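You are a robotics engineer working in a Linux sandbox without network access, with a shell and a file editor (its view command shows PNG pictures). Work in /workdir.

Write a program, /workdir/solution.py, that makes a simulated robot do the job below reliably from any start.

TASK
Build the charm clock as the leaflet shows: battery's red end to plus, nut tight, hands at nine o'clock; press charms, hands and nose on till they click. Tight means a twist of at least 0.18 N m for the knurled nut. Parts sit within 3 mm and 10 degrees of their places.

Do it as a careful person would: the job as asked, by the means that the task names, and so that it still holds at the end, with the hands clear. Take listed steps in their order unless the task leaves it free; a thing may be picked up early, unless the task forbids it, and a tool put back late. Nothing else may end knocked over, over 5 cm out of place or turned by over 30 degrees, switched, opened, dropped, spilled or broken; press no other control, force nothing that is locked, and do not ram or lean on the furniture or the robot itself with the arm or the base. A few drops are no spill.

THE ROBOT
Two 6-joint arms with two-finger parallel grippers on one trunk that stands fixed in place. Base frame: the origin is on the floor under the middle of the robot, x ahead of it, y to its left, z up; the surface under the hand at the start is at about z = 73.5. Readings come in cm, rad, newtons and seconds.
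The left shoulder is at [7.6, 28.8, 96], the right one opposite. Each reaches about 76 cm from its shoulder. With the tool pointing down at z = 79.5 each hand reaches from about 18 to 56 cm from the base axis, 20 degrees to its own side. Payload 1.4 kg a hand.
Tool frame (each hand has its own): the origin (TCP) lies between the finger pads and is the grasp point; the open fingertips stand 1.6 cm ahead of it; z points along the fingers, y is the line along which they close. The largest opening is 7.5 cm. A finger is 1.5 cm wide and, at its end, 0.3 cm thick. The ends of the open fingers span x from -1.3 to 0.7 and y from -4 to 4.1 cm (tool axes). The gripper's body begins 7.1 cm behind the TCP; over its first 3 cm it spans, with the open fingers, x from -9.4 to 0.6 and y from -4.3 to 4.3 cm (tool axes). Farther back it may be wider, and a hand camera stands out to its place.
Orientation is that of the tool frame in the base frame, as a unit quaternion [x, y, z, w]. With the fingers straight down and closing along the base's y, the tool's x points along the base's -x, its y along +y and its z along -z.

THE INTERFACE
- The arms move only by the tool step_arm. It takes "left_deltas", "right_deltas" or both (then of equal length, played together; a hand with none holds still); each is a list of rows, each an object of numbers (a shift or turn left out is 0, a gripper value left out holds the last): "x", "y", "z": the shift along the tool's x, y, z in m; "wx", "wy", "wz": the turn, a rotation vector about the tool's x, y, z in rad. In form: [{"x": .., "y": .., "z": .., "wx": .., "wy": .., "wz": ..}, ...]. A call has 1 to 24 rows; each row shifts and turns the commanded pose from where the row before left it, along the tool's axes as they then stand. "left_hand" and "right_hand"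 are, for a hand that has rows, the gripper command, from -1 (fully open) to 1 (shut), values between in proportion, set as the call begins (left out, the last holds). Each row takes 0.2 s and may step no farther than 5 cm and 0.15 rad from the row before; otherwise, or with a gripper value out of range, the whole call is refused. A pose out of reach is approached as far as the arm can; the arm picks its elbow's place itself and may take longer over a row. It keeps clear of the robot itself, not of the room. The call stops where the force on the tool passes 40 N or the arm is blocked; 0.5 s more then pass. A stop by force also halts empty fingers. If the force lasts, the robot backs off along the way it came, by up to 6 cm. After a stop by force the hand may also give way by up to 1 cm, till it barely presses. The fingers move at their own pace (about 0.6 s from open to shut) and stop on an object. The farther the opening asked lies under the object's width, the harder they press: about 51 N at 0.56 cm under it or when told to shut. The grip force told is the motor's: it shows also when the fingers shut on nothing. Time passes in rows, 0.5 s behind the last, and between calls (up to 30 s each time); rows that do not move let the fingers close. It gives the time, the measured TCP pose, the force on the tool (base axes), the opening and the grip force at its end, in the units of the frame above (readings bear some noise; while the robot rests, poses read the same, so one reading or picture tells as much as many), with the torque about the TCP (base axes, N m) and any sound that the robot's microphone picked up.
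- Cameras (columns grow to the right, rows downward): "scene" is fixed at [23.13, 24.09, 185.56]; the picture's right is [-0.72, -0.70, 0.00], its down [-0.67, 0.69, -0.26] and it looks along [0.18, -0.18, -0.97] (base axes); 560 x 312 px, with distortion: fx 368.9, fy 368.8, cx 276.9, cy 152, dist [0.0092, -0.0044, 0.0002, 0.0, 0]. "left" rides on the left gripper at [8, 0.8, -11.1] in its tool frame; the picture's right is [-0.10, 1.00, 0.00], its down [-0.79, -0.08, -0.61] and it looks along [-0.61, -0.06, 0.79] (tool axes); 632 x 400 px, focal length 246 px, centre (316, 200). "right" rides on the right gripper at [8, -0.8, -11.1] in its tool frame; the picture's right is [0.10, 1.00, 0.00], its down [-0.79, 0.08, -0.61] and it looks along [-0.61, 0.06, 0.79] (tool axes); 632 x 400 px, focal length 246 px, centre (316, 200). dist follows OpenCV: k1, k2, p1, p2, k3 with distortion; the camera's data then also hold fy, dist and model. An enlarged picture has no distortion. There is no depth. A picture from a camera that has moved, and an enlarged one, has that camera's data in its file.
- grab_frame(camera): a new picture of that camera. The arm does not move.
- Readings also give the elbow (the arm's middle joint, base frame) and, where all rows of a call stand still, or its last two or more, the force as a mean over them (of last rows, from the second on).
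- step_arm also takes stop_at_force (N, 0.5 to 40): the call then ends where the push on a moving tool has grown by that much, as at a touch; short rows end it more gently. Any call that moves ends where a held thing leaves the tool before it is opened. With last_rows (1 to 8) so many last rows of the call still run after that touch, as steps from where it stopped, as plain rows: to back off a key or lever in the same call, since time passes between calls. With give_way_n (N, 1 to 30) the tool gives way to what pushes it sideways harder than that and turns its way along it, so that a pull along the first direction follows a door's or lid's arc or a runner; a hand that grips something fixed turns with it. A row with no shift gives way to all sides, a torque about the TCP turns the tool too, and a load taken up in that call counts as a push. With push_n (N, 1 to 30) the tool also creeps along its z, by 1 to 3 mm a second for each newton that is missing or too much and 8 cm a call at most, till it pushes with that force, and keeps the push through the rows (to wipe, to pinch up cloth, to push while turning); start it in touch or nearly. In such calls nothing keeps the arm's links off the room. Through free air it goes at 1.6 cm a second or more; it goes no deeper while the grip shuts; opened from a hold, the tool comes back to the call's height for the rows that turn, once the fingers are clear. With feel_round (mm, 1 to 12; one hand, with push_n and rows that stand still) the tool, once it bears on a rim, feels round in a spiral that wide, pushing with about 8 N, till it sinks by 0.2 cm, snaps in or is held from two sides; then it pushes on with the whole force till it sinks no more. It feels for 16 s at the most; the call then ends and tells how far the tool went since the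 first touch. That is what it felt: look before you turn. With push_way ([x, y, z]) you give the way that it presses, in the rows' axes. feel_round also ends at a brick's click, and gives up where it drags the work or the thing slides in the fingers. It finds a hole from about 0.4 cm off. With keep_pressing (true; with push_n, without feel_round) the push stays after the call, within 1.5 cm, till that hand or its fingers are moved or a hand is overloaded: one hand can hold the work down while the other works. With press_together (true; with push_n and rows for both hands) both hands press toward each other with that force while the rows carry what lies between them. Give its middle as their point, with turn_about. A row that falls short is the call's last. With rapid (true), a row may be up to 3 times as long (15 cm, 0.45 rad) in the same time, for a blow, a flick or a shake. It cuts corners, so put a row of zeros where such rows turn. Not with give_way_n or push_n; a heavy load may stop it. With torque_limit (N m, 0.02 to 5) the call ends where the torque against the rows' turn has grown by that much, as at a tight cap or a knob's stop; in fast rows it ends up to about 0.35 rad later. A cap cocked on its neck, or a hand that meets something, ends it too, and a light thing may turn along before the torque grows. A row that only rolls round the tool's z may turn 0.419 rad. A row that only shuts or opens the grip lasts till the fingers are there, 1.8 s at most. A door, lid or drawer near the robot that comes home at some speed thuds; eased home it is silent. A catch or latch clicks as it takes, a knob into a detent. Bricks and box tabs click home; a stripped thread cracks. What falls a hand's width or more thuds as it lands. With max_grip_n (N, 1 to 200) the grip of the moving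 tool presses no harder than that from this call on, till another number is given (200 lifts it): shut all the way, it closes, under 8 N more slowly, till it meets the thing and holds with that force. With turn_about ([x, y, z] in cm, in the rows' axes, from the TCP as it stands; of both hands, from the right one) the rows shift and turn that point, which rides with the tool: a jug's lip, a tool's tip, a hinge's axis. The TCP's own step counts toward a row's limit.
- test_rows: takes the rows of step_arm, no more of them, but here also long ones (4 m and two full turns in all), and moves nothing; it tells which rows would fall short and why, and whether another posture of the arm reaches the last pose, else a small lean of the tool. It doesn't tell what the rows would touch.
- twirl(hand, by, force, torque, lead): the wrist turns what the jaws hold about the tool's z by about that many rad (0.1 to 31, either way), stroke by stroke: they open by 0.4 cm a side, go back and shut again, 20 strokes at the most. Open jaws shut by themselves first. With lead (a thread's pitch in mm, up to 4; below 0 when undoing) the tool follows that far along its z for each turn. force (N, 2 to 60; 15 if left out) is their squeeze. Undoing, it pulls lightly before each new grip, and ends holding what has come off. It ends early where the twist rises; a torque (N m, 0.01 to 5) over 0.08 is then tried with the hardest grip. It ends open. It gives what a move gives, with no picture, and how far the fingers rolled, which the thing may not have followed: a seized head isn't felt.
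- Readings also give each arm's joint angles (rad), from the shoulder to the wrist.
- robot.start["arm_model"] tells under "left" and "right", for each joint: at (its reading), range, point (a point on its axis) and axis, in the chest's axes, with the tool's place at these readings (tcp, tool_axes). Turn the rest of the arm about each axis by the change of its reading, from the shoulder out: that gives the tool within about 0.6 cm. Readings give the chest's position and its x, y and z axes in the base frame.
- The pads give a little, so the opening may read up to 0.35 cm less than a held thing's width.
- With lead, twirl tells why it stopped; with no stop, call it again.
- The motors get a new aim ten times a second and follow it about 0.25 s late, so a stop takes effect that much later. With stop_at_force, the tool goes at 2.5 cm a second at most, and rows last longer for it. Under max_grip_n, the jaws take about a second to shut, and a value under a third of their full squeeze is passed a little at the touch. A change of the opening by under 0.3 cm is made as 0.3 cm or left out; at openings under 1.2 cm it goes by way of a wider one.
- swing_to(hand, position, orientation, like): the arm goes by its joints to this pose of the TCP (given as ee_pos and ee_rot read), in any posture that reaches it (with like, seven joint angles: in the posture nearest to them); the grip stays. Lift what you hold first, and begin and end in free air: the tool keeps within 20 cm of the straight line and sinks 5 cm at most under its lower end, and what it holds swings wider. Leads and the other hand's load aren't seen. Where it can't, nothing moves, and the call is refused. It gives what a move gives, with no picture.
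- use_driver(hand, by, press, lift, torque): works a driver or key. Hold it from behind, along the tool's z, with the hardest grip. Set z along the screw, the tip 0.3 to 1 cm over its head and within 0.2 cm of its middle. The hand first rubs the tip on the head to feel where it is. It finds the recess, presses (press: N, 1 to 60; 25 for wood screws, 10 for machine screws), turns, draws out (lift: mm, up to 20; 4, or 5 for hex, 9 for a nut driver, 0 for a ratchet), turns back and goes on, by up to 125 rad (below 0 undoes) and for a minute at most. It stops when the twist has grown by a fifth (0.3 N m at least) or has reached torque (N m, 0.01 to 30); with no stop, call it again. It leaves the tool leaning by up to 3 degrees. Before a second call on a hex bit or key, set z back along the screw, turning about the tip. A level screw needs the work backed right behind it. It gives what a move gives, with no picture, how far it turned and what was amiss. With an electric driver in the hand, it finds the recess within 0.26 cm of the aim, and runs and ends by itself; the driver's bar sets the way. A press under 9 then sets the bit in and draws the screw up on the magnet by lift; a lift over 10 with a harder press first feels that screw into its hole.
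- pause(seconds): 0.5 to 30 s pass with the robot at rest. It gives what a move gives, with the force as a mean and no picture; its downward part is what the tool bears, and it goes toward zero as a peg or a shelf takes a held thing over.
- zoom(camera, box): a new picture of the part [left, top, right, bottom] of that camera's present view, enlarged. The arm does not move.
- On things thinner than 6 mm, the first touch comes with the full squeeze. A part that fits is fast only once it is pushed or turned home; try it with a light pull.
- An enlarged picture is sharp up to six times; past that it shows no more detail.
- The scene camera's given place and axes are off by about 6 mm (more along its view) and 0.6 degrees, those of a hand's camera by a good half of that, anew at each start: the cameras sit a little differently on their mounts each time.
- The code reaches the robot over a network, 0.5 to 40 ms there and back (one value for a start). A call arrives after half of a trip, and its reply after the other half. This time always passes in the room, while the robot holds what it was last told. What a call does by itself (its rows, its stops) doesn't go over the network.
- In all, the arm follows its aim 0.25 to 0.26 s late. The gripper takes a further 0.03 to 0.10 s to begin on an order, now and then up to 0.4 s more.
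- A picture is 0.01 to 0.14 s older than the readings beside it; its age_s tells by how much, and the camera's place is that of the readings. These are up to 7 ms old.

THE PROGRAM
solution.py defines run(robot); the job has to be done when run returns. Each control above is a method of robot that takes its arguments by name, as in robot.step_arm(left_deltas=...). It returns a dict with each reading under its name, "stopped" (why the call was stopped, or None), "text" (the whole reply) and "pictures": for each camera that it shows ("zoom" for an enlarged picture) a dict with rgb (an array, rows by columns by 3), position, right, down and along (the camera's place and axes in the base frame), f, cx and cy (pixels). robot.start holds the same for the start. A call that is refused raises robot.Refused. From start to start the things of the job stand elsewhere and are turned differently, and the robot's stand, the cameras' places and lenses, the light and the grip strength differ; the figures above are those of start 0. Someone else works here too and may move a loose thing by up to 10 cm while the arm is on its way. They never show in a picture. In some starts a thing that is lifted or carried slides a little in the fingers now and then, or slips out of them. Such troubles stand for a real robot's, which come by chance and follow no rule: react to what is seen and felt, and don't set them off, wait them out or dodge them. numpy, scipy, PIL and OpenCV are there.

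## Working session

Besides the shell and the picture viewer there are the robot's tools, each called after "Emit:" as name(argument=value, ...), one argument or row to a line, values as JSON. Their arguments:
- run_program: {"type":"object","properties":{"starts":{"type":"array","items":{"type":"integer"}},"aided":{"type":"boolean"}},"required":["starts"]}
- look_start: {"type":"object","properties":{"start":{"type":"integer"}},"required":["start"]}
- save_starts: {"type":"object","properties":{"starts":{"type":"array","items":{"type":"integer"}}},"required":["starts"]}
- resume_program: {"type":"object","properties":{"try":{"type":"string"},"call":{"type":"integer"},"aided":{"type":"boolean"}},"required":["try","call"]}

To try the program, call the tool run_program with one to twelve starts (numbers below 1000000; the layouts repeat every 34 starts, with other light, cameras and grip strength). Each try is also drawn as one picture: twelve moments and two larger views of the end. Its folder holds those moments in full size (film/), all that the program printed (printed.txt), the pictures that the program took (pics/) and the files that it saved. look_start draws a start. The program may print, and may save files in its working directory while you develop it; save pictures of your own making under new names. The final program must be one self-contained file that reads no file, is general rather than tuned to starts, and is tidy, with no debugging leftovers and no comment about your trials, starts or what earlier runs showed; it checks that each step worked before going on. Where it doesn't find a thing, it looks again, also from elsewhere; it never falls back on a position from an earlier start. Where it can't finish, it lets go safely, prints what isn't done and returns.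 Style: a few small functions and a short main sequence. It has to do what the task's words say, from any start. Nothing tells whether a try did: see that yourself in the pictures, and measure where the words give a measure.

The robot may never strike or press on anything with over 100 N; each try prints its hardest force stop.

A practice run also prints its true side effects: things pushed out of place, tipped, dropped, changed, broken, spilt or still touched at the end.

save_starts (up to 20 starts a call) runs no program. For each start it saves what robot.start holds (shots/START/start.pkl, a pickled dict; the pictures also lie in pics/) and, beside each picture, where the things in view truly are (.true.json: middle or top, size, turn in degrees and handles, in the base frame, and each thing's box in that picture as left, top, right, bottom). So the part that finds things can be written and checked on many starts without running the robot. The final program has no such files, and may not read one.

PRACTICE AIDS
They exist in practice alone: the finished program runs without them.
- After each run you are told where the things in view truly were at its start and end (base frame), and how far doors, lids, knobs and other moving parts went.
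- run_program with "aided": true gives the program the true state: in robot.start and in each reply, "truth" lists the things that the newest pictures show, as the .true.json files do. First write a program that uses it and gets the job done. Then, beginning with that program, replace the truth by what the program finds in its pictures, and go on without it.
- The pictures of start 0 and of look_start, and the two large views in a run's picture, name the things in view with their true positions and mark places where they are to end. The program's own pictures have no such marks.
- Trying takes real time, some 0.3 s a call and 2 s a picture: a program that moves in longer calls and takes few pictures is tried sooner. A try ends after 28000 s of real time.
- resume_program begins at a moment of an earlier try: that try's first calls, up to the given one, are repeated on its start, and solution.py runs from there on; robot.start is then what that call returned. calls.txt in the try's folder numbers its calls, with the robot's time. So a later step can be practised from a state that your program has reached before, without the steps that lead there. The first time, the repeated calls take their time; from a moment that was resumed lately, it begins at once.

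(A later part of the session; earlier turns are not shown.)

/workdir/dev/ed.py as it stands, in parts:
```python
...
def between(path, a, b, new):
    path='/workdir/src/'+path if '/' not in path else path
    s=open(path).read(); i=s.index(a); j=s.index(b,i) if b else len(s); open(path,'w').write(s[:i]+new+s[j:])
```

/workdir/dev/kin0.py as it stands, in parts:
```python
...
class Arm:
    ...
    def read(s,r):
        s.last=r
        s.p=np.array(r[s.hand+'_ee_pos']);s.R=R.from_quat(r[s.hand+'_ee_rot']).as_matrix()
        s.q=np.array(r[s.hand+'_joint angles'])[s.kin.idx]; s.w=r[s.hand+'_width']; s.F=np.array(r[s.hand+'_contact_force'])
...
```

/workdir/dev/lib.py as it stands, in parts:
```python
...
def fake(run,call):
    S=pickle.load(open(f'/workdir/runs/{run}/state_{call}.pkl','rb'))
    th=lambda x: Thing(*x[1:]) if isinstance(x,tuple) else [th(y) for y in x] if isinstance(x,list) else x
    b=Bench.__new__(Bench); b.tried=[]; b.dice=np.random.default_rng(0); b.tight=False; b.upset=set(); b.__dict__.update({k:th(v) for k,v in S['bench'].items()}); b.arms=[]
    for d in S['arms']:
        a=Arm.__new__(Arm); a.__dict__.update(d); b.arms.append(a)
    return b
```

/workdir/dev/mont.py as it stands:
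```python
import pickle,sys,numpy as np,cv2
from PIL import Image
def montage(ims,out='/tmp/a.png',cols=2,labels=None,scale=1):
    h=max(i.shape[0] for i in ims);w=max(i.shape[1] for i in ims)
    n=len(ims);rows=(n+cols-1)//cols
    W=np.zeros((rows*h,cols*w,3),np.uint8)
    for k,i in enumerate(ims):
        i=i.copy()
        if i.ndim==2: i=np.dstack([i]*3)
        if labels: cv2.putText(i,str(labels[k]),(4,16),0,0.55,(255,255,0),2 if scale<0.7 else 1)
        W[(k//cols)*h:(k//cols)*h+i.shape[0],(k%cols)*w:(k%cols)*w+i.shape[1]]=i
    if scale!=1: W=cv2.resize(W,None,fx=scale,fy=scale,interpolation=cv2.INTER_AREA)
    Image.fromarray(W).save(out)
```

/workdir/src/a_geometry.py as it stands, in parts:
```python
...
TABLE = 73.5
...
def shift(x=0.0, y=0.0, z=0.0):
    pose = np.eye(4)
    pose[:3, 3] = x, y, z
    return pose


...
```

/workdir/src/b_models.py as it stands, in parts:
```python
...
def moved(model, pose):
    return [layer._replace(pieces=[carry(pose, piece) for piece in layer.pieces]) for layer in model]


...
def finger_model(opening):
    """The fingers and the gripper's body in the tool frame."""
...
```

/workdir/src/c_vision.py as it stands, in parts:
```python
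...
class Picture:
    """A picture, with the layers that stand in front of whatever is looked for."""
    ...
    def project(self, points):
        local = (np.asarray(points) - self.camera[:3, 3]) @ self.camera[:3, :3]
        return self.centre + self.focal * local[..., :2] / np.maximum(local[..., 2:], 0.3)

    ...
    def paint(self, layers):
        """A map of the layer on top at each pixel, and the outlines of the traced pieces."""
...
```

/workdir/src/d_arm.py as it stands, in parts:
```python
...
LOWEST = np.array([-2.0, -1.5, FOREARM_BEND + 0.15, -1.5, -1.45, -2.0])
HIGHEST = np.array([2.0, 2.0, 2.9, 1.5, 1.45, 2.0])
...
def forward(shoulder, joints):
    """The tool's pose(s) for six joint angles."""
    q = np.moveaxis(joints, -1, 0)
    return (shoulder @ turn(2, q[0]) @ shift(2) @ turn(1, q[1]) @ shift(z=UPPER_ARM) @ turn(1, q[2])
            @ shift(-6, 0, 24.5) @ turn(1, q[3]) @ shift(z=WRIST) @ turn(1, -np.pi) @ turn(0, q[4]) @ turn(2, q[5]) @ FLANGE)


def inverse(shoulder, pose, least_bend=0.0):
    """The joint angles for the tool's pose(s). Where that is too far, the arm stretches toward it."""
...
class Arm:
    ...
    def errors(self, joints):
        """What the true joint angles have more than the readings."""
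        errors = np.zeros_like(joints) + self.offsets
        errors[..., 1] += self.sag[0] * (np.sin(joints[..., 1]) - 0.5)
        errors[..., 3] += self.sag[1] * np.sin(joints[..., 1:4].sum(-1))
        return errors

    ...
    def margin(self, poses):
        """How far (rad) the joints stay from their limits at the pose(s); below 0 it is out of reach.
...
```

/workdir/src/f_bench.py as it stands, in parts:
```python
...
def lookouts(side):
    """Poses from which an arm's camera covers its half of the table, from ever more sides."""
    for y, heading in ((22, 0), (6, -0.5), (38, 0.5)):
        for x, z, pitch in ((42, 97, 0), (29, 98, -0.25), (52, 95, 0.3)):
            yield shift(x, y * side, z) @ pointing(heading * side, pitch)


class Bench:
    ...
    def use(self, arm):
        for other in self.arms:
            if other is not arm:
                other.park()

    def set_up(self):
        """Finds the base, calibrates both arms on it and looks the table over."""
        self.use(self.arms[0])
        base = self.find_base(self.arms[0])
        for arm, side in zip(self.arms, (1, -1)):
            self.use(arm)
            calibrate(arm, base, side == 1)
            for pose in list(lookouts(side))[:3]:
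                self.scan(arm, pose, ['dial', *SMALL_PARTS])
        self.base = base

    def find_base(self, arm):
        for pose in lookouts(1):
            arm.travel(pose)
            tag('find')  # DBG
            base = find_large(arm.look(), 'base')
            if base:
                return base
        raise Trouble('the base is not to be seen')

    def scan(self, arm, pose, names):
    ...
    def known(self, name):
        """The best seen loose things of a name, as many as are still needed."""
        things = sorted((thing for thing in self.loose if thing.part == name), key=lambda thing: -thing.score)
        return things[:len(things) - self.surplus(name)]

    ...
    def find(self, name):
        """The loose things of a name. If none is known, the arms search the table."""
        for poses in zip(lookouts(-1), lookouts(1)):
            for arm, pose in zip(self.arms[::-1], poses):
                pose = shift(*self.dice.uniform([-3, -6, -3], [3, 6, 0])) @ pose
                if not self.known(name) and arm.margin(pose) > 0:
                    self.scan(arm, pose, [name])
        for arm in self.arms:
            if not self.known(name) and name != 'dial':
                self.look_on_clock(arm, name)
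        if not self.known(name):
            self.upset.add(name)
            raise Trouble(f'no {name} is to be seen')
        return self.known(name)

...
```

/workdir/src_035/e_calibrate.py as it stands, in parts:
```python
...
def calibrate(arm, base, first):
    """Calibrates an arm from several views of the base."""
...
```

```bash
cd /workdir; cat src/g_plan.py src/h_handle.py
```

```text
# ---------------------------------------------------------------- choosing a hold

# A hold: the tool's pose in the part's frame, the part's width between the jaws, a cost, and whether it serves for fitting.
Hold = namedtuple('Hold', 'tool width cost exact')
# A move: with which arm and hold to take a thing, where to bring it, and whether that is its place on the clock.
Move = namedtuple('Move', 'cost thing arm hold stop final')
DETOUR, CRAMPED = 1.0, 20


def tool_on(grip, pitch):
    """The tool's pose in a part's frame for a grip. Slanted fingers touch with a corner, so they are set a little ahead."""
    tool, ahead = pointing(grip.heading, pitch), np.interp(pitch, [-0.5, -0.1, 0.2, 0.4, 0.95], [-0.4, 0, 0, 0.15, 0.35])
    height = grip.tip - carry(tool, hand_points(0))[:, 2].min()
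    return shift(*carry(flat(grip.x, grip.y, 0, grip.heading), [ahead, 0, 0])[:2] - carry(tool, PAD)[:2], height) @ tool


def holds_on(name, tried=()):
    """All holds on a kind of part. Those near one that was tried before cost more."""
    holds = []
    for pitch in np.radians([*range(-30, 50, 6), 51, 54]):
        for grip in KINDS[name].grips:
            tool = tool_on(grip, pitch)
            repeats = sum(norm((tool - other.tool)[:3, :3]) < 0.5 for other in tried)
            holds.append(Hold(tool, grip.width, grip.cost + 3 * (pitch - 0.05) ** 2 + 0.5 * max(repeats - 1, 0), grip.cost < 3))
    return holds


def sight_lines(arm, tools):
    """Points between the camera, as it hovers over each of these poses, and the near side of what lies there."""
    near, camera = carry(tools, [[1.3, -1, 1], [1.3, 1, 1]]), carry(tools, [arm.lens[:3, 3]]) + [0, 0, HOVER]
    return np.concatenate([near + share * (camera - near) for share in np.linspace(0.15, 0.9, 12)], axis=1)


def strain(arm, poses, holds, relief, gap):
    """For each pose of a part and each hold: how awkward that is for an arm; infinite where it cannot be done.

    The gap is what the fingers need to open. With a wide one the part is on the table, and the clock must be well away.
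    """
    tools = np.reshape(poses, (-1, 1, 4, 4)) @ np.array([hold.tool for hold in holds])
    margin = np.minimum(arm.margin(tools), arm.margin(shift(z=HOVER) @ tools))
    result = np.where(margin > 0.03, np.interp(margin, [0.03, 0.13, 0.25], [4, 0.6, 0]), np.inf)
    for index, hold in enumerate(holds):
        able = np.flatnonzero(result[:, index] < np.inf)
        if len(able):
            narrow, wide = (carry(tools[able, index], hand_points(hold.width + room)) for room in (gap, gap + 0.8))
            cost = 0.5 * (relief.blocked(wide, relief.heights) > 0)
            if gap > 0.5:
                share = relief.blocked(wide, relief.berth) + relief.blocked(sight_lines(arm, tools[able, index]), relief.heights)
                cost += CRAMPED * ((share > 0) + 3 * share)
            result[able, index] += np.where(relief.blocked(narrow, relief.heights) > 0, np.inf, cost)
    return result


def best_holds(arm, poses, holds, relief, gap, extra=0):
    """The cheapest holds for a part in any of its equal poses: cost, hold and pose of each."""
    costs = strain(arm, poses, holds, relief, gap) + [hold.cost for hold in holds] + extra
    return [(costs[:, index].min(), holds[index], poses[costs[:, index].argmin()])
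            for index in np.argsort(costs.min(0)) if costs[:, index].min() < np.inf]


def tipping_holds(arm, thing, stops, holds, relief):
    """The cheapest holds for tipping a fallen thing by nearly a quarter turn, over a stop where that can be done again."""
    tip = turn(0, -1.4 * np.sin(KINDS[thing.name].grips[0].heading))
    tip = shift(z=0.2 - carry(tip, points_of(thing.model))[:, 2].min()) @ tip
    leaning = [hold for hold in holds if hold.tool[2, 0] < -0.7]
    return best_holds(arm, stops @ tip, leaning, relief, 1.0, strain(arm, stops, leaning, relief, 1.0)) if stops else []


def route(bench, thing, goal, direct=True):
    """The cheapest next move toward the goal, or for a fallen thing toward lying upright.

    Where no single hold suits both ends, the thing is first set down on a free spot, turned to suit the next hold.
    """
    relief, room, holds = bench.relief(thing), bench.relief(thing, FINISHED), holds_on(thing.name, bench.tried)
    exact = [hold for hold in holds if hold.exact]
    stops = [flat(*spot, yaw) for spot in room.free_spots(thing.radius + 1.5) for yaw in np.radians(np.arange(0, 360, 15))]
    picks = {arm: best_holds(arm, [bench.resting(thing)], holds, relief, 1.0) for arm in bench.arms}
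    fits = {arm: tipping_holds(arm, thing, stops, exact, relief) if thing.fallen
            else best_holds(arm, Thing(thing.name, goal).turns(), exact, relief, 0.4) for arm in bench.arms}
    moves = [Move(cost + other, thing, arm, hold, pose, not thing.fallen) for arm in bench.arms for cost, hold, _ in picks[arm]
             for other, same, pose in fits[arm] if direct and same is hold]
    if stops and min((move.cost for move in moves), default=np.inf) > DETOUR:
        onward = np.full(len(stops), np.inf)
        for arm in bench.arms:
            if fits[arm]:
                costs, chosen, _ = zip(*fits[arm][:20])
                onward = np.minimum(onward, (strain(arm, stops, chosen, room, 1.0) + costs + [hold.cost for hold in chosen]).min(1))
        for arm in bench.arms:
            if picks[arm]:
                costs, chosen, _ = zip(*picks[arm][:30])
                total = 0.5 * (strain(arm, stops, chosen, relief, 1.0) + costs) + onward[:, None] + DETOUR
                total += 0.005 * np.array([[apart(stop, thing.pose)] for stop in stops])
                stop, index = np.unravel_index(total.argmin(), total.shape)
                moves.append(Move(total.min(), thing, arm, chosen[index], stops[stop], False))
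    return min(moves, key=lambda move: move.cost, default=Move(np.inf, thing, *[None] * 4))


def hemmed_in(bench, thing):
    """Whether the finished clock would keep both hands from a thing, or hide it from their cameras."""
    relief, holds = bench.relief(thing, FINISHED), holds_on(thing.name)
    return all(cost > CRAMPED for arm in bench.arms for cost, _, _ in best_holds(arm, [bench.resting(thing)], holds, relief, 1.4))


# ---------------------------------------------------------------- picking up and putting down

class Load:
    """A thing between an arm's fingers, with its pose in the tool frame."""

    def __init__(self, arm, thing, grasp):
        self.arm, self.thing, self.grasp = arm, thing, grasp

    @property
    def pose(self):
        return self.arm.pose @ self.grasp

    @property
    def layers(self):
        return moved(self.thing.model, self.pose)

    @property
    def gone(self):
        return self.arm.opening < 0.6

    @property
    def tips(self):
        """The fingertips' height above the thing's underside."""
        return carry(inv(self.grasp), hand_points(0))[:, 2].min()

    def tool_at(self, pose, above=0.0):
        return shift(z=above) @ pose @ inv(self.grasp)

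    def height(self, pose):
        return self.pose[2, 3] - pose[2, 3]

    def check(self, behind=()):
        """Looks at how the thing sits in the fingers, where it may have turned or slid."""
        if self.gone:
            raise Trouble(f'the {self.thing.part} slipped out')
        tag('held')  # DBG
        prior, model = self.pose, self.thing.model
        picture = self.arm.look(around(Thing(self.thing.name, prior), 0.7))
        fits = [refine(picture, model, prior, (0.3, 0.3, 0.15, 0.015, 0.015, 0.15), 0.4, behind)]
        if fits[0][1] < 0.55:
            guesses = [shift(*slide * self.arm.pose[:3, 0]) @ prior @ turn(2, yaw) for slide in (0, -0.5, 0.5) for yaw in (0, -0.3, 0.3)]
            fits += [refine(picture, model, guess, (0.4, 0.4, 0.25, 0.06, 0.06, 0.2), 0.5, behind) for guess in guesses]
        pose, share = max(fits, key=lambda fit: fit[1] + 0.1 * (fit is fits[0]))
        log_text('held', self.thing.name, [round(fit[1], 2) for fit in fits], untwist(inv(prior) @ pose) * [1, 1, 1, 57.3, 57.3, 57.3], self.arm.opening)  # DBG
        if share > 0.25:
            self.grasp = inv(self.arm.pose) @ pose
        return share > 0.25

    def let_go(self, gap):
        self.arm.relax()
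        self.arm.grip(min(self.arm.opening + gap, WIDE_OPEN))
        self.arm.lift()

    def put_down(self, stop):
        """Sets the thing down on the table. From a tipped stop it settles into its next stance."""
        self.arm.travel(self.tool_at(stop, 1.2))
        self.check()
        self.arm.follow(self.arm.line(self.tool_at(stop, -0.15)), least=4)
        if self.height(stop) > 1.5:
            raise Trouble(f'the {self.thing.part} cannot be set down')
        pose, kind = self.pose, KINDS[self.thing.name]
        if self.thing.fallen and lean_of(stop) > 1:
            self.thing.name, pose = kind.tips_to, pose @ kind.stance @ inv(KINDS[kind.tips_to].stance)
        self.thing.pose = flat(*pose[:2, 3], TABLE, yaw_of(pose))
        log_text('put', self.pose[:3, 3] - stop[:3, 3], self.arm.reply[self.arm.side + '_contact_force'])  # DBG
        self.let_go(1.3)


def take_hold(bench, move):
    """Brings the open fingers round a thing until a picture shows them well placed, and shuts them.

    Returns None if the thing is not held as planned.
    """
    thing, arm, hold = move.thing, move.arm, move.hold
    opening, aim = min(hold.width + 1.4, WIDE_OPEN), np.zeros(3)
    for attempt in range(7):
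        arm.come_down(shift(*aim) @ thing.pose @ hold.tool, opening=opening)
        aim -= 0.4 * np.clip(arm.miss(thing.pose @ hold.tool), -0.3, 0.3)
        tag('round')  # DBG
        picture, behind, spread = bench.close_up(arm, thing, 0.8)
        pose, share = refine(picture, thing.model, thing.pose, np.divide(spread, 2), 0.4, behind)
        log_text('   round', share, 'by reading', arm.miss(thing.pose @ hold.tool), 'seen', arm.miss(pose @ hold.tool))  # DBG
        if share > 0.35:
            thing.pose = pose
        miss = norm(arm.miss(thing.pose @ hold.tool) / [0.5, 0.5, 0.14 + 0.015 * attempt])
        if miss < 1:
            break
        arm.lift()
        if miss > 5 or attempt == 6:
            return None
    grasp = inv(arm.pose) @ thing.pose
    load = Load(arm, thing, shift(y=inv(hold.tool)[1, 3] - grasp[1, 3]) @ grasp)
    arm.shut()
    log_text('gripped', arm.opening, hold.width, arm.miss(thing.pose @ hold.tool), arm.reply[arm.side + '_grip_force'])  # DBG
    if not load.gone and (not hold.exact or abs(arm.opening + 0.1 - hold.width) < 0.45):
        seen = load.check(behind)
        log_text('   grasp error', (inv(load.grasp) - hold.tool)[:3] @ np.r_[PAD, 1], 'tips', load.tips)  # DBG
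        if not move.final or seen and load.tips > KINDS[thing.name].least_tip:
            return load
    return load.let_go(opening - arm.opening)


def pick_up(bench, move):
    """Takes a thing off the table. Returns None if it has to be looked at again first."""
    thing, arm, hold = move.thing, move.arm, move.hold
    bench.tried.append(hold)
    bench.use(arm)
    arm.travel(shift(z=HOVER) @ thing.pose @ hold.tool, opening=min(hold.width + 2, WIDE_OPEN))
    before = thing.pose
    if not bench.confirm(arm, thing):
        bench.loose.remove(thing)
        bench.look_around(arm, before[:3, 3], thing.part)
        return None
    if norm(untwist(inv(before) @ thing.pose) * [1, 1, 1, 0, 0, 5]) > 1.5 or arm.margin(bench.resting(thing) @ hold.tool) < 0.02:
        return None
    bench.load = take_hold(bench, move)
    if bench.load:
        arm.lift()
    return bench.load


def next_move(bench, things, goal, direct=True):
    move = min((route(bench, thing, goal, direct) for thing in things), key=lambda move: move.cost - move.thing.score)
    if move.arm: log_text('route', move.thing.name, move.thing.pose[:2, 3], move.cost, move.arm.side, 'final' if move.final else move.stop[:2, 3], 'pitch', np.degrees(np.arcsin(-move.hold.tool[2, 0])), 'width', move.hold.width)  # DBG
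    return move if move.cost < np.inf else None


def fetch(bench, step):
    """Takes up a step's part in a hold that suits its place. Returns the load and that place, turned to suit."""
    for _ in range(14):
        things = bench.find(step.name)
        move = next_move(bench, things, bench.base.pose @ step.place)
        if not move:
            bench.loose = [thing for thing in bench.loose if thing not in things]
            raise Trouble(f'the {step.name} is out of reach')
        load = pick_up(bench, move)
        if load and move.final:
            return load, inv(bench.base.pose) @ move.stop
        if load:
            load.put_down(move.stop)
            bench.load = None
    raise Trouble(f'the {step.name} could not be taken up')


def bring_near(bench, step):
    """Moves the step's parts that would be hard to get at beside the finished clock."""
    for _ in range(6):
        things = [thing for thing in bench.known(step.name) if hemmed_in(bench, thing)]
        move = things and next_move(bench, things, bench.base.pose @ step.place, direct=False)
        if not move:
            return
        load = pick_up(bench, move)
        if load:
            load.put_down(move.stop)
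            bench.load = None


def set_aside(bench):
    """Raises the hands, and sets down on a free spot what one of them still holds."""
    for arm in bench.arms:
        if arm.pose[2, 3] < CRUISE:
            arm.relax()
            if arm.follow([arm.raised(arm.joints, height) for height in np.linspace(arm.pose[2, 3], CRUISE, 6)], least=2):
                arm.move(shift(x=3) @ arm.pose)
    load = bench.load
    if load and not load.gone:
        relief = bench.relief(load.thing, FINISHED)
        stops = [flat(*spot, yaw_of(load.pose) + yaw) for spot in relief.free_spots(load.thing.radius + 1.5) for yaw in (0, -0.8, 0.8)]
        choices = best_holds(load.arm, stops, [Hold(inv(load.grasp), load.arm.opening, 0, False)], relief, 1.0)
        load.put_down(choices[0][2] if choices else load.thing.pose)
        bench.load = None


def recover(bench):
    """After a mishap: frees the hands, looks for what has slipped, and finds the clock anew."""
    if bench.load:
        bench.upset.add(bench.load.thing.part)
    set_aside(bench)
    load, bench.load = bench.load, None
    if load:
        name, place, count = load.thing.part, load.pose[:3, 3], len(bench.known(load.thing.part))
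        bench.loose.remove(load.thing)
        bench.look_around(load.arm, place, name)
        if len(bench.known(name)) < count and name != 'dial':
            bench.look_on_clock(load.arm, name)
    if bench.base and not any(map(bench.bears, bench.known('dial'))):
        bench.find_clock(bench.arms[0])
```

```bash
cd /workdir; cat src/i_fit.py src/j_main.py; cat dev/x13.py dev/mk.sh dev/final.sh dev/sum.sh; cat dev/lib.py
```

```text
# ---------------------------------------------------------------- fitting the parts

TOUCH, PRESSES, NUT_PUSH, TIGHT = 3, (8, 16, 22), 7, 0.36


def lower(load, goal, step):
    """Lowers a load in short moves, each aimed anew, until it is down or does not yield to a light push."""
    arm, stalls, push = load.arm, 0, 0
    arm.move(load.tool_at(goal, step.entry + 0.4), least=4)
    report('near', load, goal)  # DBG
    for _ in range(20):
        height = load.height(goal)
        if stalls < 2:
            arm.follow(arm.line(load.tool_at(goal, max(height - 0.7, step.rest - 0.35))), push, least=5)
        else:
            push = TOUCH
            arm.press(push)
        report('down', load, goal)  # DBG
        stalls = stalls + 1 if load.height(goal) > height - 0.2 else 0
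        if load.gone or load.height(goal) < step.rest + 0.1 or stalls == 3:
            break
    if stalls < 3:
        arm.press(TOUCH)


def press_home(arm):
    """Presses harder and harder until it clicks. Tells whether it did."""
    for push in PRESSES:
        if not arm.clicked:
            arm.press(push)
            log_text('   press', push, arm.reply[arm.side + '_contact_force'], arm.clicked)  # DBG
    return arm.clicked


def seat(bench, load, place, step):
    """Brings a load down on its place and presses it home. Where it does not go in, it is lifted and aimed anew.

    The dial hides the shaft from the camera, so its aim goes round the expected place instead.
    A part that has had a mishap and will not click is taken to be face down, which may look just the same.
    """
    arm, blind, aim, refusals = load.arm, step.name == 'dial', np.zeros(2), 0
    arm.travel(load.tool_at(bench.base.pose @ place, step.entry + 1.5))
    for attempt in range(9):
        if not blind and not bench.locate(arm, load.layers):
            raise Trouble('the clock has moved')
        load.check(moved(bench.clock(), bench.base.pose))
        if load.tips < KINDS[step.name].least_tip - 0.02 * max(6 - attempt, 0):
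            raise Trouble(f'the {step.name} has slid too deep between the fingers')
        arm.clicked = False
        lower(load, shift(*aim) @ bench.base.pose @ place, step)
        report('touch', load, bench.base.pose @ place)  # DBG
        if not blind:
            bench.locate(arm, load.layers)
        miss = (load.pose - bench.base.pose @ place)[:3, 3]
        log_text('   MISS', step.name, arm.side, 'aim', aim * 10, 'miss', miss * 10, 'tips', load.tips)  # DBG
        entered = not load.gone and miss[2] < step.rest + 0.5 and norm(miss[:2]) < step.slack
        seated = arm.clicked or entered and (not step.clicks or press_home(arm))
        arm.press(0)
        if seated:
            return
        arm.lift(max(step.entry - miss[2], 0) + 4.5)
        refusals += entered
        if refusals == 3:
            break
        arm.move(load.tool_at(bench.base.pose @ place, max(step.entry, miss[2]) + 1.5), least=2, rest=2)
        aim = oval(0.3, count=7)[3 * attempt % 7] * (attempt > 0) if blind else aim - 0.5 * np.clip(miss[:2], -0.2, 0.2)
    if refusals == 3 and f'{step.name}, face down' in bench.kinds([step.name]):
        load.thing.name += ', face down'
    raise Trouble(f'the {step.name} does not go on')


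def nut_strokes(bench):
    """The arm with the best stroke round the shaft, and its tool's poses relative to the nut's seat."""
    axis, choices = bench.base.pose @ shift(z=DIAL_SEAT + MUZZLE_TOP), []
    for arm in bench.arms:
        outward = np.arctan2(*(axis - arm.shoulder)[1::-1, 3])
        for pitch in np.arange(0.1, 0.7, 0.05):
            tools = np.array([tool_on(Grip(heading, 0, 0, 0, 0.3, 0), pitch) for heading in outward + np.arange(2, -2, -0.06)])
            able = arm.margin(shift(*axis[:3, 3]) @ tools) > 0.12
            runs, _ = ndimage.label(able)
            tools = tools[able & (runs == np.bincount(runs[able], minlength=1).argmax())]
            choices.append((min(len(tools), 45) - 40 * pitch + 20 * (len(tools) > 12), arm, tools))
    return max(choices, key=lambda choice: choice[0])[1:]


def screw(arm, tools, slow):
    """Turns the gripped nut through these poses, leaning on it so that the clock stays put.

    Once the twist has grown it goes on in a few short steps. Returns how many of these are left, or None when the nut is tight.
    """
    done = 0
    while done < len(tools) - 1 and arm.opening > 2:
        part = tools[done + 1:done + (2 if slow else 22)]
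        stopped = arm.follow(list(inverse(arm.shoulder, part)), NUT_PUSH, rest=2 if slow else 0, least=3 if slow else 1,
                             **({} if slow else {'torque_limit': 0.12}))
        log_text('screw', slow, arm.torque, (arm.pose @ np.r_[PAD, 1] - tools[0] @ np.r_[PAD, 1])[:3], np.degrees(yaw_of(arm.pose @ turn(1, np.pi))), arm.opening, arm.reply[arm.side + '_contact_force'][2], stopped)  # DBG
        if slow and arm.torque > TIGHT:
            return None
        slow = 3 if stopped or arm.torque > 0.13 else max(slow - 1, 0)
        done = max(done + 1, norm(tools[:, :3, :3] - arm.pose[:3, :3], axis=(1, 2)).argmin())
    return slow


def nut_gap(bench, arm):
    """How far the camera sees the nut above its seat."""
    if not bench.locate(arm, reach=1.2):
        raise Trouble('the clock has moved')
    dial, nut = (Thing(thing.name, bench.base.pose @ thing.pose) for thing in bench.fitted[1:3])
    tag('nut')  # DBG
    picture = arm.look(around(nut, 1.5))
    pose, _ = refine(picture, nut.model, nut.pose, (0.05, 0.05, 0.5, 0.005, 0.005, 0.01), 0.4, dial.layers,
                     moved(shaft_model(5.9), bench.base.pose) + picture.screens)
    log_text('nut gap', (pose - nut.pose)[2, 3], _)  # DBG
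    return (pose - nut.pose)[2, 3]


def tighten(bench):
    """Screws the nut down stroke by stroke until the twist shows that it is tight."""
    arm, tools = nut_strokes(bench)
    bench.use(arm)
    slow = 0
    for stroke in range(1500 // len(tools)):
        axis = shift(*carry(bench.base.pose, [0, 0, DIAL_SEAT + MUZZLE_TOP]))
        if stroke:
            back = norm(tools[:, :3, :3] - arm.pose[:3, :3], axis=(1, 2)).argmin()
            arm.follow(list(inverse(arm.shoulder, shift(z=1.2) @ axis @ tools[back::-1][::-2][::-1])), rest=3)
        else:
            arm.travel(shift(z=1.2) @ axis @ tools[0], opening=4.2)
        if not bench.locate(arm, reach=1.2):
            raise Trouble('the clock has moved')
        axis = shift(*carry(bench.base.pose, [0, 0, DIAL_SEAT + MUZZLE_TOP]))
        for _ in range(3):
            arm.come_down(axis @ tools[0])
            if norm(arm.miss(axis @ tools[0]) / [0.5, 0.5, 0.3]) < 1:
                break
        arm.grip(0)
        if abs(arm.opening - 2.45) < 0.25:
            level = shift(z=(arm.pose - axis @ tools[0])[2, 3])
            log_text('nut grip', arm.opening, (arm.pose - axis @ tools[0])[:3, 3])  # DBG
            arm.press(NUT_PUSH)
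            slow = screw(arm, level @ axis @ tools, slow)
        arm.relax()
        arm.grip(4.2)
        if slow is None:
            arm.lift()
            if nut_gap(bench, arm) > 0.25:
                raise Trouble('the nut has stuck above its seat')
            bench.tight = True
            return
    raise Trouble('the nut does not get tight')


def fit(bench, step):
    """Does one step of the leaflet."""
    load, place = fetch(bench, step)
    seat(bench, load, place, step)
    bench.load = None
    bench.loose.remove(load.thing)
    bench.fitted.append(Thing(step.name, place))
    load.let_go(0.8)
    bench.locate(load.arm, reach=1.2)
    tag('after'); load.arm.look(around(Thing(step.name, bench.base.pose @ place), 1))  # DBG
    log_text('truth', [(t['centre'], t['foot_top_z'], t['yaw'], t['tilt']) for t in load.arm.robot.last.get('truth', []) if step.name in t['name'] and norm(t['centre'][:2] - (bench.base.pose @ place)[:2, 3]) < 4], (bench.base.pose @ place)[:3, 3], np.degrees(yaw_of(bench.base.pose @ place)))  # DBG


# ---------------------------------------------------------------- the job

ATTEMPTS = 8


def persist(bench, action, *arguments):
    """Does something, and after a mishap sorts things out and tries again."""
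    bench.tried = []
    for attempt in range(ATTEMPTS):
        try:
            if attempt:
                recover(bench)
            return action(bench, *arguments)
        except Trouble:
            log_text('TROUBLE', sys.exc_info()[1])  # DBG
            bench.tried += bench.tried[-1:]
            if attempt == ATTEMPTS - 1:
                raise


def build(bench):
    if bench.base: return resume(bench)  # DBG
    persist(bench, Bench.set_up)
    snap(bench, 'setup'); log_text('LOOSE', sorted(t.name for t in bench.loose))  # DBG
    for step in STEPS[2:]:
        persist(bench, bring_near, step)
    snap(bench, 'near'); return resume(bench)  # DBG
    for step in STEPS:
        persist(bench, fit, step)
        if step.name == 'nut':
            persist(bench, tighten)


def withdraw(bench):
    """Lets go of what is held and takes both hands out of the way."""
    set_aside(bench)
    for arm in bench.arms:
        arm.park()


def run(robot):
    bench = Bench(robot)
    try:
        build(bench)
        print('The clock is built.')
    except (Trouble, robot.Refused) as trouble:
        left = [step.name for step in STEPS[len(bench.fitted):]]
        print(f'Stopped, as {trouble}. Not done:', ', '.join(['tightening the nut'] * (not bench.tight) + left))
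    for _ in range(ATTEMPTS):
        try:
            return withdraw(bench)
        except (Trouble, robot.Refused) as trouble:
            print(f'The hands are not clear yet, as {trouble}.')


def resume(bench):
    for step in STEPS[len(bench.fitted):]:
        log_text('STEP', len(bench.fitted), step.name)
        persist(bench, fit, step)
        if step.name == 'nut':
            persist(bench, tighten)
        snap(bench, step.name)
    log_text('DONE'); print('DONE')


def main(bench,extra):
    try:
        build(bench)
    finally:
        withdraw(bench)
#!/bin/bash
# mk.sh script [run call]
cd /workdir; cat src/[a-y]_*.py dev/dbg.py "$1" > solution.py
if [ -n "$2" ]; then echo "STATE='$(base64 -w0 runs/$2/state_$3.pkl)'" >> solution.py; fi
python -m py_compile solution.py
#!/bin/bash
cd /workdir; cat src/[a-y]_*.py | grep -v '# DBG$' > solution.py; python -m py_compile solution.py; python -m pyflakes solution.py 2>/dev/null; wc -l solution.py
#!/bin/bash
# sum.sh runprefix
cd /workdir/runs
for r in $(ls -d $1_start* | sort -V); do echo -n "== $r: "; grep -E "TROUBLE|STEP|>>|DONE|Error" $r/text.txt | grep -v -E "torque grew|shut on nothing" | sed -E 's/stopped in row [0-9]+ \((l|r)[a-z]+ hand\)://; s/; the commanded.*//; s/\(the readings.*//; s/ +/ /g' | grep -v "met something" | awk '/STEP/{printf "%s%s ",$1,substr($4,1,3); next}{printf "{%s} ",substr($0,1,60)}'; echo; done
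import glob,pickle,json,sys,time
src=''.join(open(f).read() for f in sorted(glob.glob('/workdir/src/[a-y]_*.py')))
exec(compile(src,'src','exec'))
from mont import montage
np.set_printoptions(precision=2,suppress=True,linewidth=170)
def mkpic(d,cam=None,fingers=()): return Picture(d['rgb'],d['f'],(d['cx'],d['cy']),camera_pose(d) if cam is None else cam,fingers)
def overlay(pic,things,im=None,extra=()):
    im=pic.rgb.copy() if im is None else im
    for t in things:
        L=t.layers if isinstance(t,Thing) else t
        P=outline_samples(pic,L,range(len(L)))[0]
        for u in pic.project(P).astype(int): im[u[1],u[0]]=(0,0,255)
        if isinstance(t,Thing):
            u=pic.project(t.pose[:3,3]).astype(int); cv2.putText(im,f'{t.name} {t.share:.2f}',(int(u[0])-20,int(u[1])-12),0,0.35,(255,255,0))
    return im
SMALL=SMALL_PARTS
def loadlog(run):
    f=open(sorted(glob.glob(f'/workdir/runs/{run}*/log.pkl'),key=len)[0],'rb'); L=[]
    while True:
        try: e=pickle.load(f)
        except EOFError: return L
        e['i']=len(L); L.append(e)
def rgbof(e): return np.ascontiguousarray(cv2.imdecode(e['data']['rgb'],1)[...,::-1])
def poseof(e,offsets=None): return e['pose'] if 'pose' in e else forward(SHOULDERS[e['side']],e['reading']+(e['offsets'] if offsets is None else offsets))
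def picof(e,offsets=None,lens=None):
    d=e['data']; P=poseof(e,offsets)
    return Picture(rgbof(e),d['f'],(d['cx'],d['cy']),P@(e['lens'] if lens is None else lens),moved(finger_model(e['opening']),P))
def pics(L,t=''): return [e for e in L if e['kind']=='pic' and e['tag'].startswith(t)]
def log(*a,**k): pass
def tag(t): pass
def log_text(*a): print(*[round(float(x), 2) if isinstance(x, (float, np.floating)) else x for x in a])
import re
NAMES={'bear face dial':'dial','clock battery':'battery','knurled nut':'nut','pink heart charm':'heart','gold star charm':'star','hour hand':'hour hand','minute hand':'minute hand'}
def truth_things(lst):
    out=[]
    for t in lst:
        n=NAMES.get(t['name'],t['name'].replace(' charm',''))
        if 'nose' in n: n='nose'
        if n not in KINDS: continue
        yaw=np.radians(t['yaw']+(90 if n=='hour hand' else 0)); P=points_of(KINDS[n].model); mid=(P.min(0)+P.max(0))/2
        out.append(Thing(n,flat(*t['centre'][:2],t['foot_top_z'][0],yaw)@shift(-mid[0],-mid[1],0),1))
    return out
def truth_of(k):
    T={}
    for f in glob.glob(f'/workdir/shots/{k%34}/pics/*.true.json'):
        for t in json.load(open(f))['things']: T[(t['name'],tuple(t['centre']))]=t
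    return truth_things(T.values())
def fake(run,call):
    S=pickle.load(open(f'/workdir/runs/{run}/state_{call}.pkl','rb'))
    th=lambda x: Thing(*x[1:]) if isinstance(x,tuple) else [th(y) for y in x] if isinstance(x,list) else x
    b=Bench.__new__(Bench); b.tried=[]; b.dice=np.random.default_rng(0); b.tight=False; b.upset=set(); b.__dict__.update({k:th(v) for k,v in S['bench'].items()}); b.arms=[]
    for d in S['arms']:
        a=Arm.__new__(Arm); a.__dict__.update(d); b.arms.append(a)
    return b
```

```bash
cd /workdir; cat > dev/r10.py <<'EOF'
exec(open('/workdir/dev/lib.py').read())
b=fake('036_start9',148)
def cover(arm,pose):
    j=inverse(arm.shoulder,pose,0.3); j=np.clip(j-arm.errors(j),LOWEST,HIGHEST); j=j+arm.errors(j); P=forward(arm.shoulder,j)
    pic=Picture(np.zeros((400,632,3)),arm.focal,arm.centre,P@arm.lens,moved(finger_model(7.5),P))
    xs,ys=np.meshgrid(np.arange(14,76,2.),np.arange(-54,56,2.),indexing='ij'); G=np.dstack([xs,ys,np.full(xs.shape,TABLE)])
    u=pic.project(G); lab=pic.paint(pic.screens)[0]>=0
    lab=cv2.dilate(lab.astype(np.uint8),np.ones((15,15),np.uint8))>0
    ok=(u[...,0]>12)&(u[...,0]<620)&(u[...,1]>10)&(u[...,1]<190)
    ui=np.clip(u.astype(int),0,[631,399]); ok&=~lab[ui[...,1],ui[...,0]]
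    d=G-pic.camera[:3,3]; dist=norm(d,axis=2); el=np.degrees(np.arcsin(-d[...,2]/dist))
    return ok&(el>35)&(dist<52),P
def show(C):
    print('    '+''.join('%-10d'%y for y in range(-54,56,20)))
    for i,x in enumerate(range(14,76,2)): print('%3d '%x+''.join('.123456789'[min(c,9)] for c in C[i]))
if __name__=='__main__':
  for n in (3,9):
    C=0
    for arm,s in zip(b.arms,(1,-1)):
        for p in list(lookouts(s))[:n]:
            c,P=cover(arm,p); C=C+c
            if n==9: print(s,p[:3,3],round(float(arm.margin(p)),2),P[:3,3],np.degrees(inverse(arm.shoulder,p)).round())
    show(C)
EOF
python dev/r10.py
```

```text
    -54       -34       -14       6         26        46        
 14 .......................................................
 16 ................................11.....................
 18 ....................112111111111111....................
 20 ............11111111222222222222211....................
 22 ...111111111111111112222222222222221111111.............
 24 1111111111111111111122222222222222211111111111111111...
 26 1111111111111111111122222222222222211111111111111111111
 28 1111111111111111111122222222222222211111111111111111111
 30 1111111111111111111122222222222222211111111111111111111
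 32 1111111111111111111122222222222222211111111111111111111
 34 1111111111111111111122223333333333111111111111111111111
 36 1111111111111122222234444444333333211111111111111111111
 38 1112222222222222222234444444444444332211111111111111111
 40 2222222222211122222334334444444333322222221222221111111
 42 2222222222211122222333333333332223322222221122222222222
 44 2222222211111111111222222222222223322222221112222222222
 46 1111111111111111111122222222222222211111111111122222222
 48 1111111111111111111122233333333222111111111111111111111
 50 1111111111111111122233444444444433222111111111111111111
 52 1111111222222222222224444444444444222222222222211111111
 54 2222222222222222222234444444444443322222222222222222221
 56 2222222222211222222333334444444433332222222222222222222
 58 2222222222211222222333333444443223322222221122222222222
 60 1222222222111222222122233333332223322222221112222222221
 62 1122222221111111111122222223322223222222221112222222211
 64 1111111111111111111112222222222222111112221111222222111
 66 1111111111111111111111222222222221111111111111111111111
 68 1111111111111111111111222222222211111111111111111111111
 70 .11111111111111111111112222222211111111111111111111111.
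 72 ..11111111111111111111112222221.11111111111.111111111..
 74 ...1111111...111111111...222211..1111111111..1111111...
1 [42. 22. 97.] -0.09 [44.08 21.61 96.72] [-11.  39.  54.  87.  -0.  11.]
1 [29. 22. 98.] -0.13 [31.95 21.3  96.88] [-14.  21.  84.  90.  -4.  13.]
1 [52. 22. 95.] 0.17 [52.02 22.   95.01] [-10.  48.  44.  72.   3.   9.]
1 [42.  6. 97.] -0.39 [44.69  4.34 95.3 ] [-32.  62.  14. 104.  -1.   3.]
1 [29.  6. 98.] -0.36 [35.34  0.57 95.91] [-41.  44.  48. 103.  -4.  12.]
1 [52.  6. 95.] -0.07 [49.38  7.32 93.57] [-27.  65.  14.  85.  -1.  -2.]
1 [42. 38. 97.] -0.08 [43.93 38.46 96.74] [13. 39. 55. 87.  0. 15.]
1 [29. 38. 98.] -0.14 [31.97 39.08 96.82] [20. 21. 84. 90. -2.  8.]
1 [52. 38. 95.] 0.16 [52.02 38.   95.01] [ 9. 48. 43. 73.  6. 19.]
-1 [ 42. -22.  97.] -0.04 [ 42.84 -21.84  96.86] [ 11.  37.  59.  85.   0. -11.]
-1 [ 29. -22.  98.] -0.1 [ 31.11 -21.48  97.15] [ 14.  19.  87.  88.   4. -13.]
-1 [ 52. -22.  95.] 0.21 [ 52.01 -22.    95.  ] [ 10.  45.  49.  69.  -3. -10.]
-1 [42. -6. 97.] -0.37 [44.85 -4.2  95.59] [ 32.  62.  14. 104.   0.  -4.]
-1 [29. -6. 98.] -0.31 [34.34 -1.3  96.04] [ 41.  42.  52. 100.   3. -12.]
-1 [52. -6. 95.] -0.07 [49.89 -7.08 93.86] [27. 64. 14. 85.  1.  2.]
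-1 [ 42. -38.  97.] -0.03 [ 42.68 -38.16  96.89] [-13.  36.  60.  84.   0. -15.]
-1 [ 29. -38.  98.] -0.1 [ 31.14 -38.8   97.1 ] [-20.  19.  87.  88.   2.  -8.]
-1 [ 52. -38.  95.] 0.21 [ 52.01 -38.    95.  ] [ -9.  45.  49.  70.  -5. -19.]
    -54       -34       -14       6         26        46        
 14 111.........11111..................11111111............
 16 11111......11111111.............11111111111.........111
 18 11111111...11111111111211111111112211111111.......11111
 20 1111111111.122222222332222222223322111111111....1111111
 22 11122222222322222222333222222233333222222211.1111111111
 24 2222222222333332222233333222333333322222222322222222111
 26 2222222222333344433233333323333333323333333322222222222
 28 3222222222334444444433333443333333333344444322222222222
 30 3332222222334444444455334444433334434444444322222222222
 32 3333322222334444444555654444443345544444444322222222233
 34 3223333322234455555567667665556766555554444322222223333
 36 2223333333234466666789988876577787655555543222223333222
 38 2224444444456566667789999887888999876655533222333333322
 40 3333444444434576677889889988999888865555543344443333322
 42 3333334444434477766888889988997778876655554344444444333
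 44 4433333333224466666877788788888878876666654324444333334
 46 3333222222223566667789888888889887655666544223333334444
 48 3333332222223566666799999999999977766666643222222333333
 50 2233333332222456677899999998999999887666643222233333333
 52 2233333444433556688899999998899999988877633344433333322
 54 3444444444445446777899999988899999987876434444444444442
 56 3344444444434567677889999988899999997766644444444444443
 58 3333444444434666887899998988899889987886653344444444444
 60 2333333444235667888877888777788889998887754334444444432
 62 2233333332234566666687776667767899777777764323444433322
 64 2222222222235555666657866656666798666667665522443333222
 66 2222222222244455555566666556556576766655555422222222222
 68 2222222222344444555544655555554656555555555422222222222
 70 1222222222444444444444465455443544455555544432222222221
 72 1122222222334444444444444344443244444554444232222222211
 74 1112222222222344444444331244422234444444433222222222111
```

```bash
cd /workdir; cat > /tmp/e.py <<'EOF'
import sys; sys.path.insert(0,'/workdir/dev')
from ed import *
between('f_bench','def lookouts(side):','class Bench:','''def lookouts(arm):
    """Poses from which an arm's camera covers its half of the table, from ever more sides."""
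    side = np.sign(arm.shoulder[1, 3])
    for swing, roll in ((-11, 11), (-38, 0), (16, 0)):
        for lift, bend, dip in ((38, 57, 83), (14, 96, 83), (47, 46, 71)):
            yield forward(arm.shoulder, np.radians([swing * side, lift, bend, dip, 0, roll * side]))


''')
EOF
cat dev/ed.py
```

```text
def sub(path, a, b, n=1):
    path='/workdir/src/'+path if '/' not in path else path
    s=open(path).read(); assert s.count(a)>=1, (path,a); s=s.replace(a,b) if n==0 else s.replace(a,b,n); open(path,'w').write(s)
def between(path, a, b, new):
    path='/workdir/src/'+path if '/' not in path else path
    s=open(path).read(); i=s.index(a); j=s.index(b,i) if b else len(s); open(path,'w').write(s[:i]+new+s[j:])
```

```bash
cd /workdir; sed -i "s/'f_bench'/'f_bench.py'/" /tmp/e.py; cat >> /tmp/e.py <<'EOF'
sub('f_bench.py','''        for arm, side in zip(self.arms, (1, -1)):
            self.use(arm)
            calibrate(arm, base, side == 1)
            for pose in list(lookouts(side))[:3]:''','''        for arm in self.arms:
            self.use(arm)
            calibrate(arm, base, arm is self.arms[0])
            for pose in list(lookouts(arm))[:3]:''')
sub('f_bench.py','for pose in lookouts(1):','for pose in lookouts(arm):')
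sub('f_bench.py','''        for poses in zip(lookouts(-1), lookouts(1)):
            for arm, pose in zip(self.arms[::-1], poses):
                pose = shift(*self.dice.uniform([-3, -6, -3], [3, 6, 0])) @ pose
                if not self.known(name) and arm.margin(pose) > 0:
                    self.scan(arm, pose, [name])
''','''        for rounds in (slice(3), slice(3, None)):
            for arm in self.arms[::-1]:
                for pose in list(lookouts(arm, *self.dice.uniform(-8, 8, 2)))[rounds]:
                    if not self.known(name):
                        self.scan(arm, pose, [name])
''')
sub('f_bench.py','''def lookouts(arm):
    """Poses from which an arm's camera covers its half of the table, from ever more sides."""''','''def lookouts(arm, more_swing=0, more_roll=0):
    """Poses from which an arm's camera covers its half of the table, from ever more sides. Angles are in degrees."""''')
sub('f_bench.py','np.radians([swing * side, lift, bend, dip, 0, roll * side])','np.radians([swing * side + more_swing, lift, bend, dip, 0, roll * side + more_roll])')
EOF
python /tmp/e.py; sed -i 's/lookouts(s)/lookouts(arm)/' dev/r10.py; python dev/r10.py
```

```text
    -54       -34       -14       6         26        46        
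 14 .................111111222222222111....................
 16 .......111111111111111222222222221111111111111.........
 18 1111111111111111111112222222222221111111111111111111111
 20 1111111111111111111112222222222222111111111111111111111
 22 1111111111111111111112222222222222111111111111111111111
 24 1111111111111111111112222222222222111111111111111111111
 26 1111111111111111111112222222222222111111111111111111111
 28 1111111111111111111112222222222222111111111111111111111
 30 1111111111111111111112222222222221111111111111111111111
 32 1111111111111111111112222222222221111111111111111111111
 34 111111111..11111111..2333322333221..11111111..111111111
 36 111111111..111111221222222222222321111111111...11111111
 38 1111111211122111111222222222222222211111122211.11111111
 40 2222111111111111111222222222222222221111111111111112222
 42 1111111111111111111222222222222222211111111111111111111
 44 1111111111111111111222222222222222211111111111111111111
 46 1111111111111111111122222222222222211111111111111111111
 48 1111111111111111111123333344433332211111111111111111111
 50 1111111111111112222344444444444444322222111111111111111
 52 1111222222222222223334444444444444332222222222222221111
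 54 1122222222222222223334444444444443333222222222222222111
 56 1222222222211222222333334444444433332222221122222222211
 58 2222222222211222222333233444444323332222221112222222221
 60 1222222222111222222333222222232223322222221111222222221
 62 1122222221111111111122222222222222211111221111222222211
 64 1111111111111111111112222222222222111111111111111111111
 66 1111111111111111111112222222222222111111111111111111111
 68 .11111111111111111111122222222222111111111111111111111.
 70 .1111111111111111111111222222222111111111111111111111..
 72 ..1111111111..11111111111122221.111111111..111111111...
 74 ....11111111..1111111111.11221..111111111...1111111....
1 [42.77 21.74 96.52] -0.01 [43.05 21.68 96.49] [-11.  38.  57.  83.  -0.  11.]
1 [27.2  24.76 96.26] -0.01 [27.53 24.7  96.12] [-11.  14.  96.  83.   0.  11.]
1 [51.49 20.05 94.59] 0.19 [51.5  20.05 94.59] [-11.  47.  46.  71.  -0.  11.]
1 [35.18  5.74 96.38] -0.01 [35.41  5.56 96.35] [-38.  38.  57.  83.   0.  -0.]
1 [22.68 15.5  96.2 ] -0.01 [22.95 15.3  96.06] [-38.  14.  96.  83.   0.  -0.]
1 [42.18  0.29 94.4 ] 0.19 [42.2   0.28 94.4 ] [-38.  47.  46.  71.  -0.   0.]
1 [42.04 41.06 96.54] -0.01 [42.32 41.14 96.51] [16. 38. 57. 83.  0.  0.]
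1 [26.8  36.69 96.29] -0.01 [27.12 36.78 96.16] [16. 14. 96. 83. -0.  0.]
1 [50.58 43.5  94.59] 0.19 [50.6  43.51 94.6 ] [16. 47. 46. 71. -0. -0.]
-1 [ 43.32 -21.86  96.65] -0.0 [ 43.43 -21.84  96.64] [ 11.  38.  57.  83.   0. -11.]
-1 [ 27.75 -24.89  96.58] -0.01 [ 27.92 -24.86  96.51] [ 11.  14.  96.  83.  -0. -11.]
-1 [ 52.02 -20.19  94.62] 0.19 [ 52.03 -20.18  94.62] [ 11.  47.  46.  71.   0. -11.]
-1 [35.73 -5.87 96.54] -0.0 [35.82 -5.8  96.52] [38. 38. 57. 83. -0.  0.]
-1 [ 23.24 -15.63  96.53] -0.01 [ 23.37 -15.53  96.46] [38. 14. 96. 83. -0.  0.]
-1 [42.72 -0.43 94.46] 0.19 [42.73 -0.42 94.46] [38. 47. 46. 71.  0.  0.]
-1 [ 42.59 -41.19  96.75] -0.0 [ 42.7  -41.22  96.74] [-16.  38.  57.  83.   0.  -0.]
-1 [ 27.35 -36.82  96.66] -0.01 [ 27.51 -36.86  96.59] [-16.  14.  96.  83.  -0.   0.]
-1 [ 51.12 -43.64  94.72] 0.19 [ 51.13 -43.64  94.72] [-16.  47.  46.  71.   0.  -0.]
    -54       -34       -14       6         26        46        
 14 111111111......2233333354444444533322222.......11111111
 16 1111111222222243333333445444445443333333222222111111111
 18 2222222222222344444434444544444443334444332222222222222
 20 2222222222223344444445555544445555444444433222222222222
 22 2222222222244455555445555456445555445555544422222222222
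 24 2222222222344555555545555566555555455555544432222222222
 26 2222222223344555555555556566555555555555544433222222222
 28 2222222333344555555556565566555556555555544433322222222
 30 2222223333444455555556755556555565555555444433332221222
 32 2211133333444445554557665556555665554554444433333211122
 34 2221233332344444544356777655667665444444444422333321122
 36 2223334442344344465566666654566676544344433422244332222
 38 2233333433465434445655666654666665543344345633233333222
 40 3334333333344444565555566656566665555555444433333333333
 42 2223333333344444544556776566666777644454444433333332222
 44 2223333333344445444555665666666665544445444433333332222
 46 2222333333344444444455567666667655544444544433333322222
 48 3333233333334444444456678788888765544444454333333223333
 50 3333334443333434455677888988898887655544334334443333333
 52 3333444455555554456668887688867888665544555655544443332
 54 2344444444555555567778887668667887777665555544444444332
 56 2444444444544555666887776666666877886665554444444444432
 58 3444444444444555577887665666666768887655554424444444443
 60 2333344444334555667888554444454578877655554322444443332
 62 2233333332333445555676654444444567765554554322333333322
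 64 2222222222223334555556644344433566655555432222222222222
 66 2222222222222234444445543344433456444444222222222222222
 68 1222222222222223344433533344433353444333222222222222221
 70 1222222222222223333333233344433323333333222222222222211
 72 1122222222221123333332222244432122333333211222222222111
 74 1111222211221122333222221234421122223222211121122221111
```

```bash
cd /workdir; sed -i 's/((38, 57, 83), (14, 96, 83), (47, 46, 71))/((37, 59, 83), (19, 88, 83), (47, 46, 71))/' src/f_bench.py; python dev/r10.py | head -42
```

```text
    -54       -34       -14       6         26        46        
 14 .......................................................
 16 .......................................................
 18 ......................2222222222.......................
 20 ...........1111111111122222222222111111111.............
 22 1111111111111111111112222222222222111111111111111111...
 24 1111111111111111111122222222222222111111111111111111111
 26 1111111111111111111122222222222222111111111111111111111
 28 1111111111111111111122222222222222111111111111111111111
 30 1111111111111111111112222222222222111111111111111111111
 32 1111111111111111111112222222222222111111111111111111111
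 34 1111111111111111111113444444444332111111111111111111111
 36 1111111111112222222234444444444443222222221111111111111
 38 1222222222222222222323444444444443222222222212222222111
 40 2222222221112222222322333343333332232222222211222222222
 42 2222222221112222221222222222222222212222222211122222222
 44 2222222211111111111122222222222222211111111111112222222
 46 1111111111111111111122222222222222211111111111111111111
 48 1111111111111111111123333344433332111111111111111111111
 50 1111111111111112222334444444444444322222111111111111111
 52 1111222222222222223334444444444444332222222222222221111
 54 1122222222222222223333444444444443333222222222222222111
 56 1222222222211222222333334444444322332222221112222222211
 58 222222222211122222233322223333222233222222111222222222.
 60 1222222221111221111222222222222222211222221111222222221
 62 1122211111111111111122222222222222211111111111112222211
 64 1111111111111111111112222222222222111111111111111111111
 66 1111111111111111111112222222222222111111111111111111111
 68 .11111111111111111111122222222222111111111111111111111.
 70 .1111111111111111111111222222222111111111111111111111..
 72 ..1111111111..11111111111122221.111111111..111111111...
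 74 ....11111111..1111111111.11221..111111111...1111111....
1 [42.06 21.87 96.42] -0.01 [42.35 21.82 96.38] [-11.  37.  59.  83.  -0.  11.]
1 [30.64 24.09 96.5 ] -0.01 [30.97 24.03 96.38] [-11.  19.  88.  83.   0.  11.]
1 [51.49 20.05 94.59] 0.19 [51.5  20.05 94.59] [-11.  47.  46.  71.  -0.  11.]
1 [34.61  6.19 96.29] -0.01 [34.84  6.   96.24] [-38.  37.  59.  83.   0.  -0.]
1 [25.44 13.35 96.42] -0.01 [25.7  13.14 96.3 ] [-38.  19.  88.  83.   0.   0.]
1 [42.18  0.29 94.4 ] 0.19 [42.2   0.28 94.4 ] [-38.  47.  46.  71.  -0.   0.]
1 [41.35 40.86 96.44] -0.01 [41.63 40.94 96.4 ] [16. 37. 59. 83. -0. -0.]
1 [30.17 37.65 96.53] -0.01 [30.48 37.74 96.41] [16. 19. 88. 83. -0.  0.]
1 [50.58 43.5  94.59] 0.19 [50.6  43.51 94.6 ] [16. 47. 46. 71. -0. -0.]
-1 [ 42.61 -22.    96.56] -0.0 [ 42.73 -21.98  96.54] [ 11.  37.  59.  83.   0. -11.]
```

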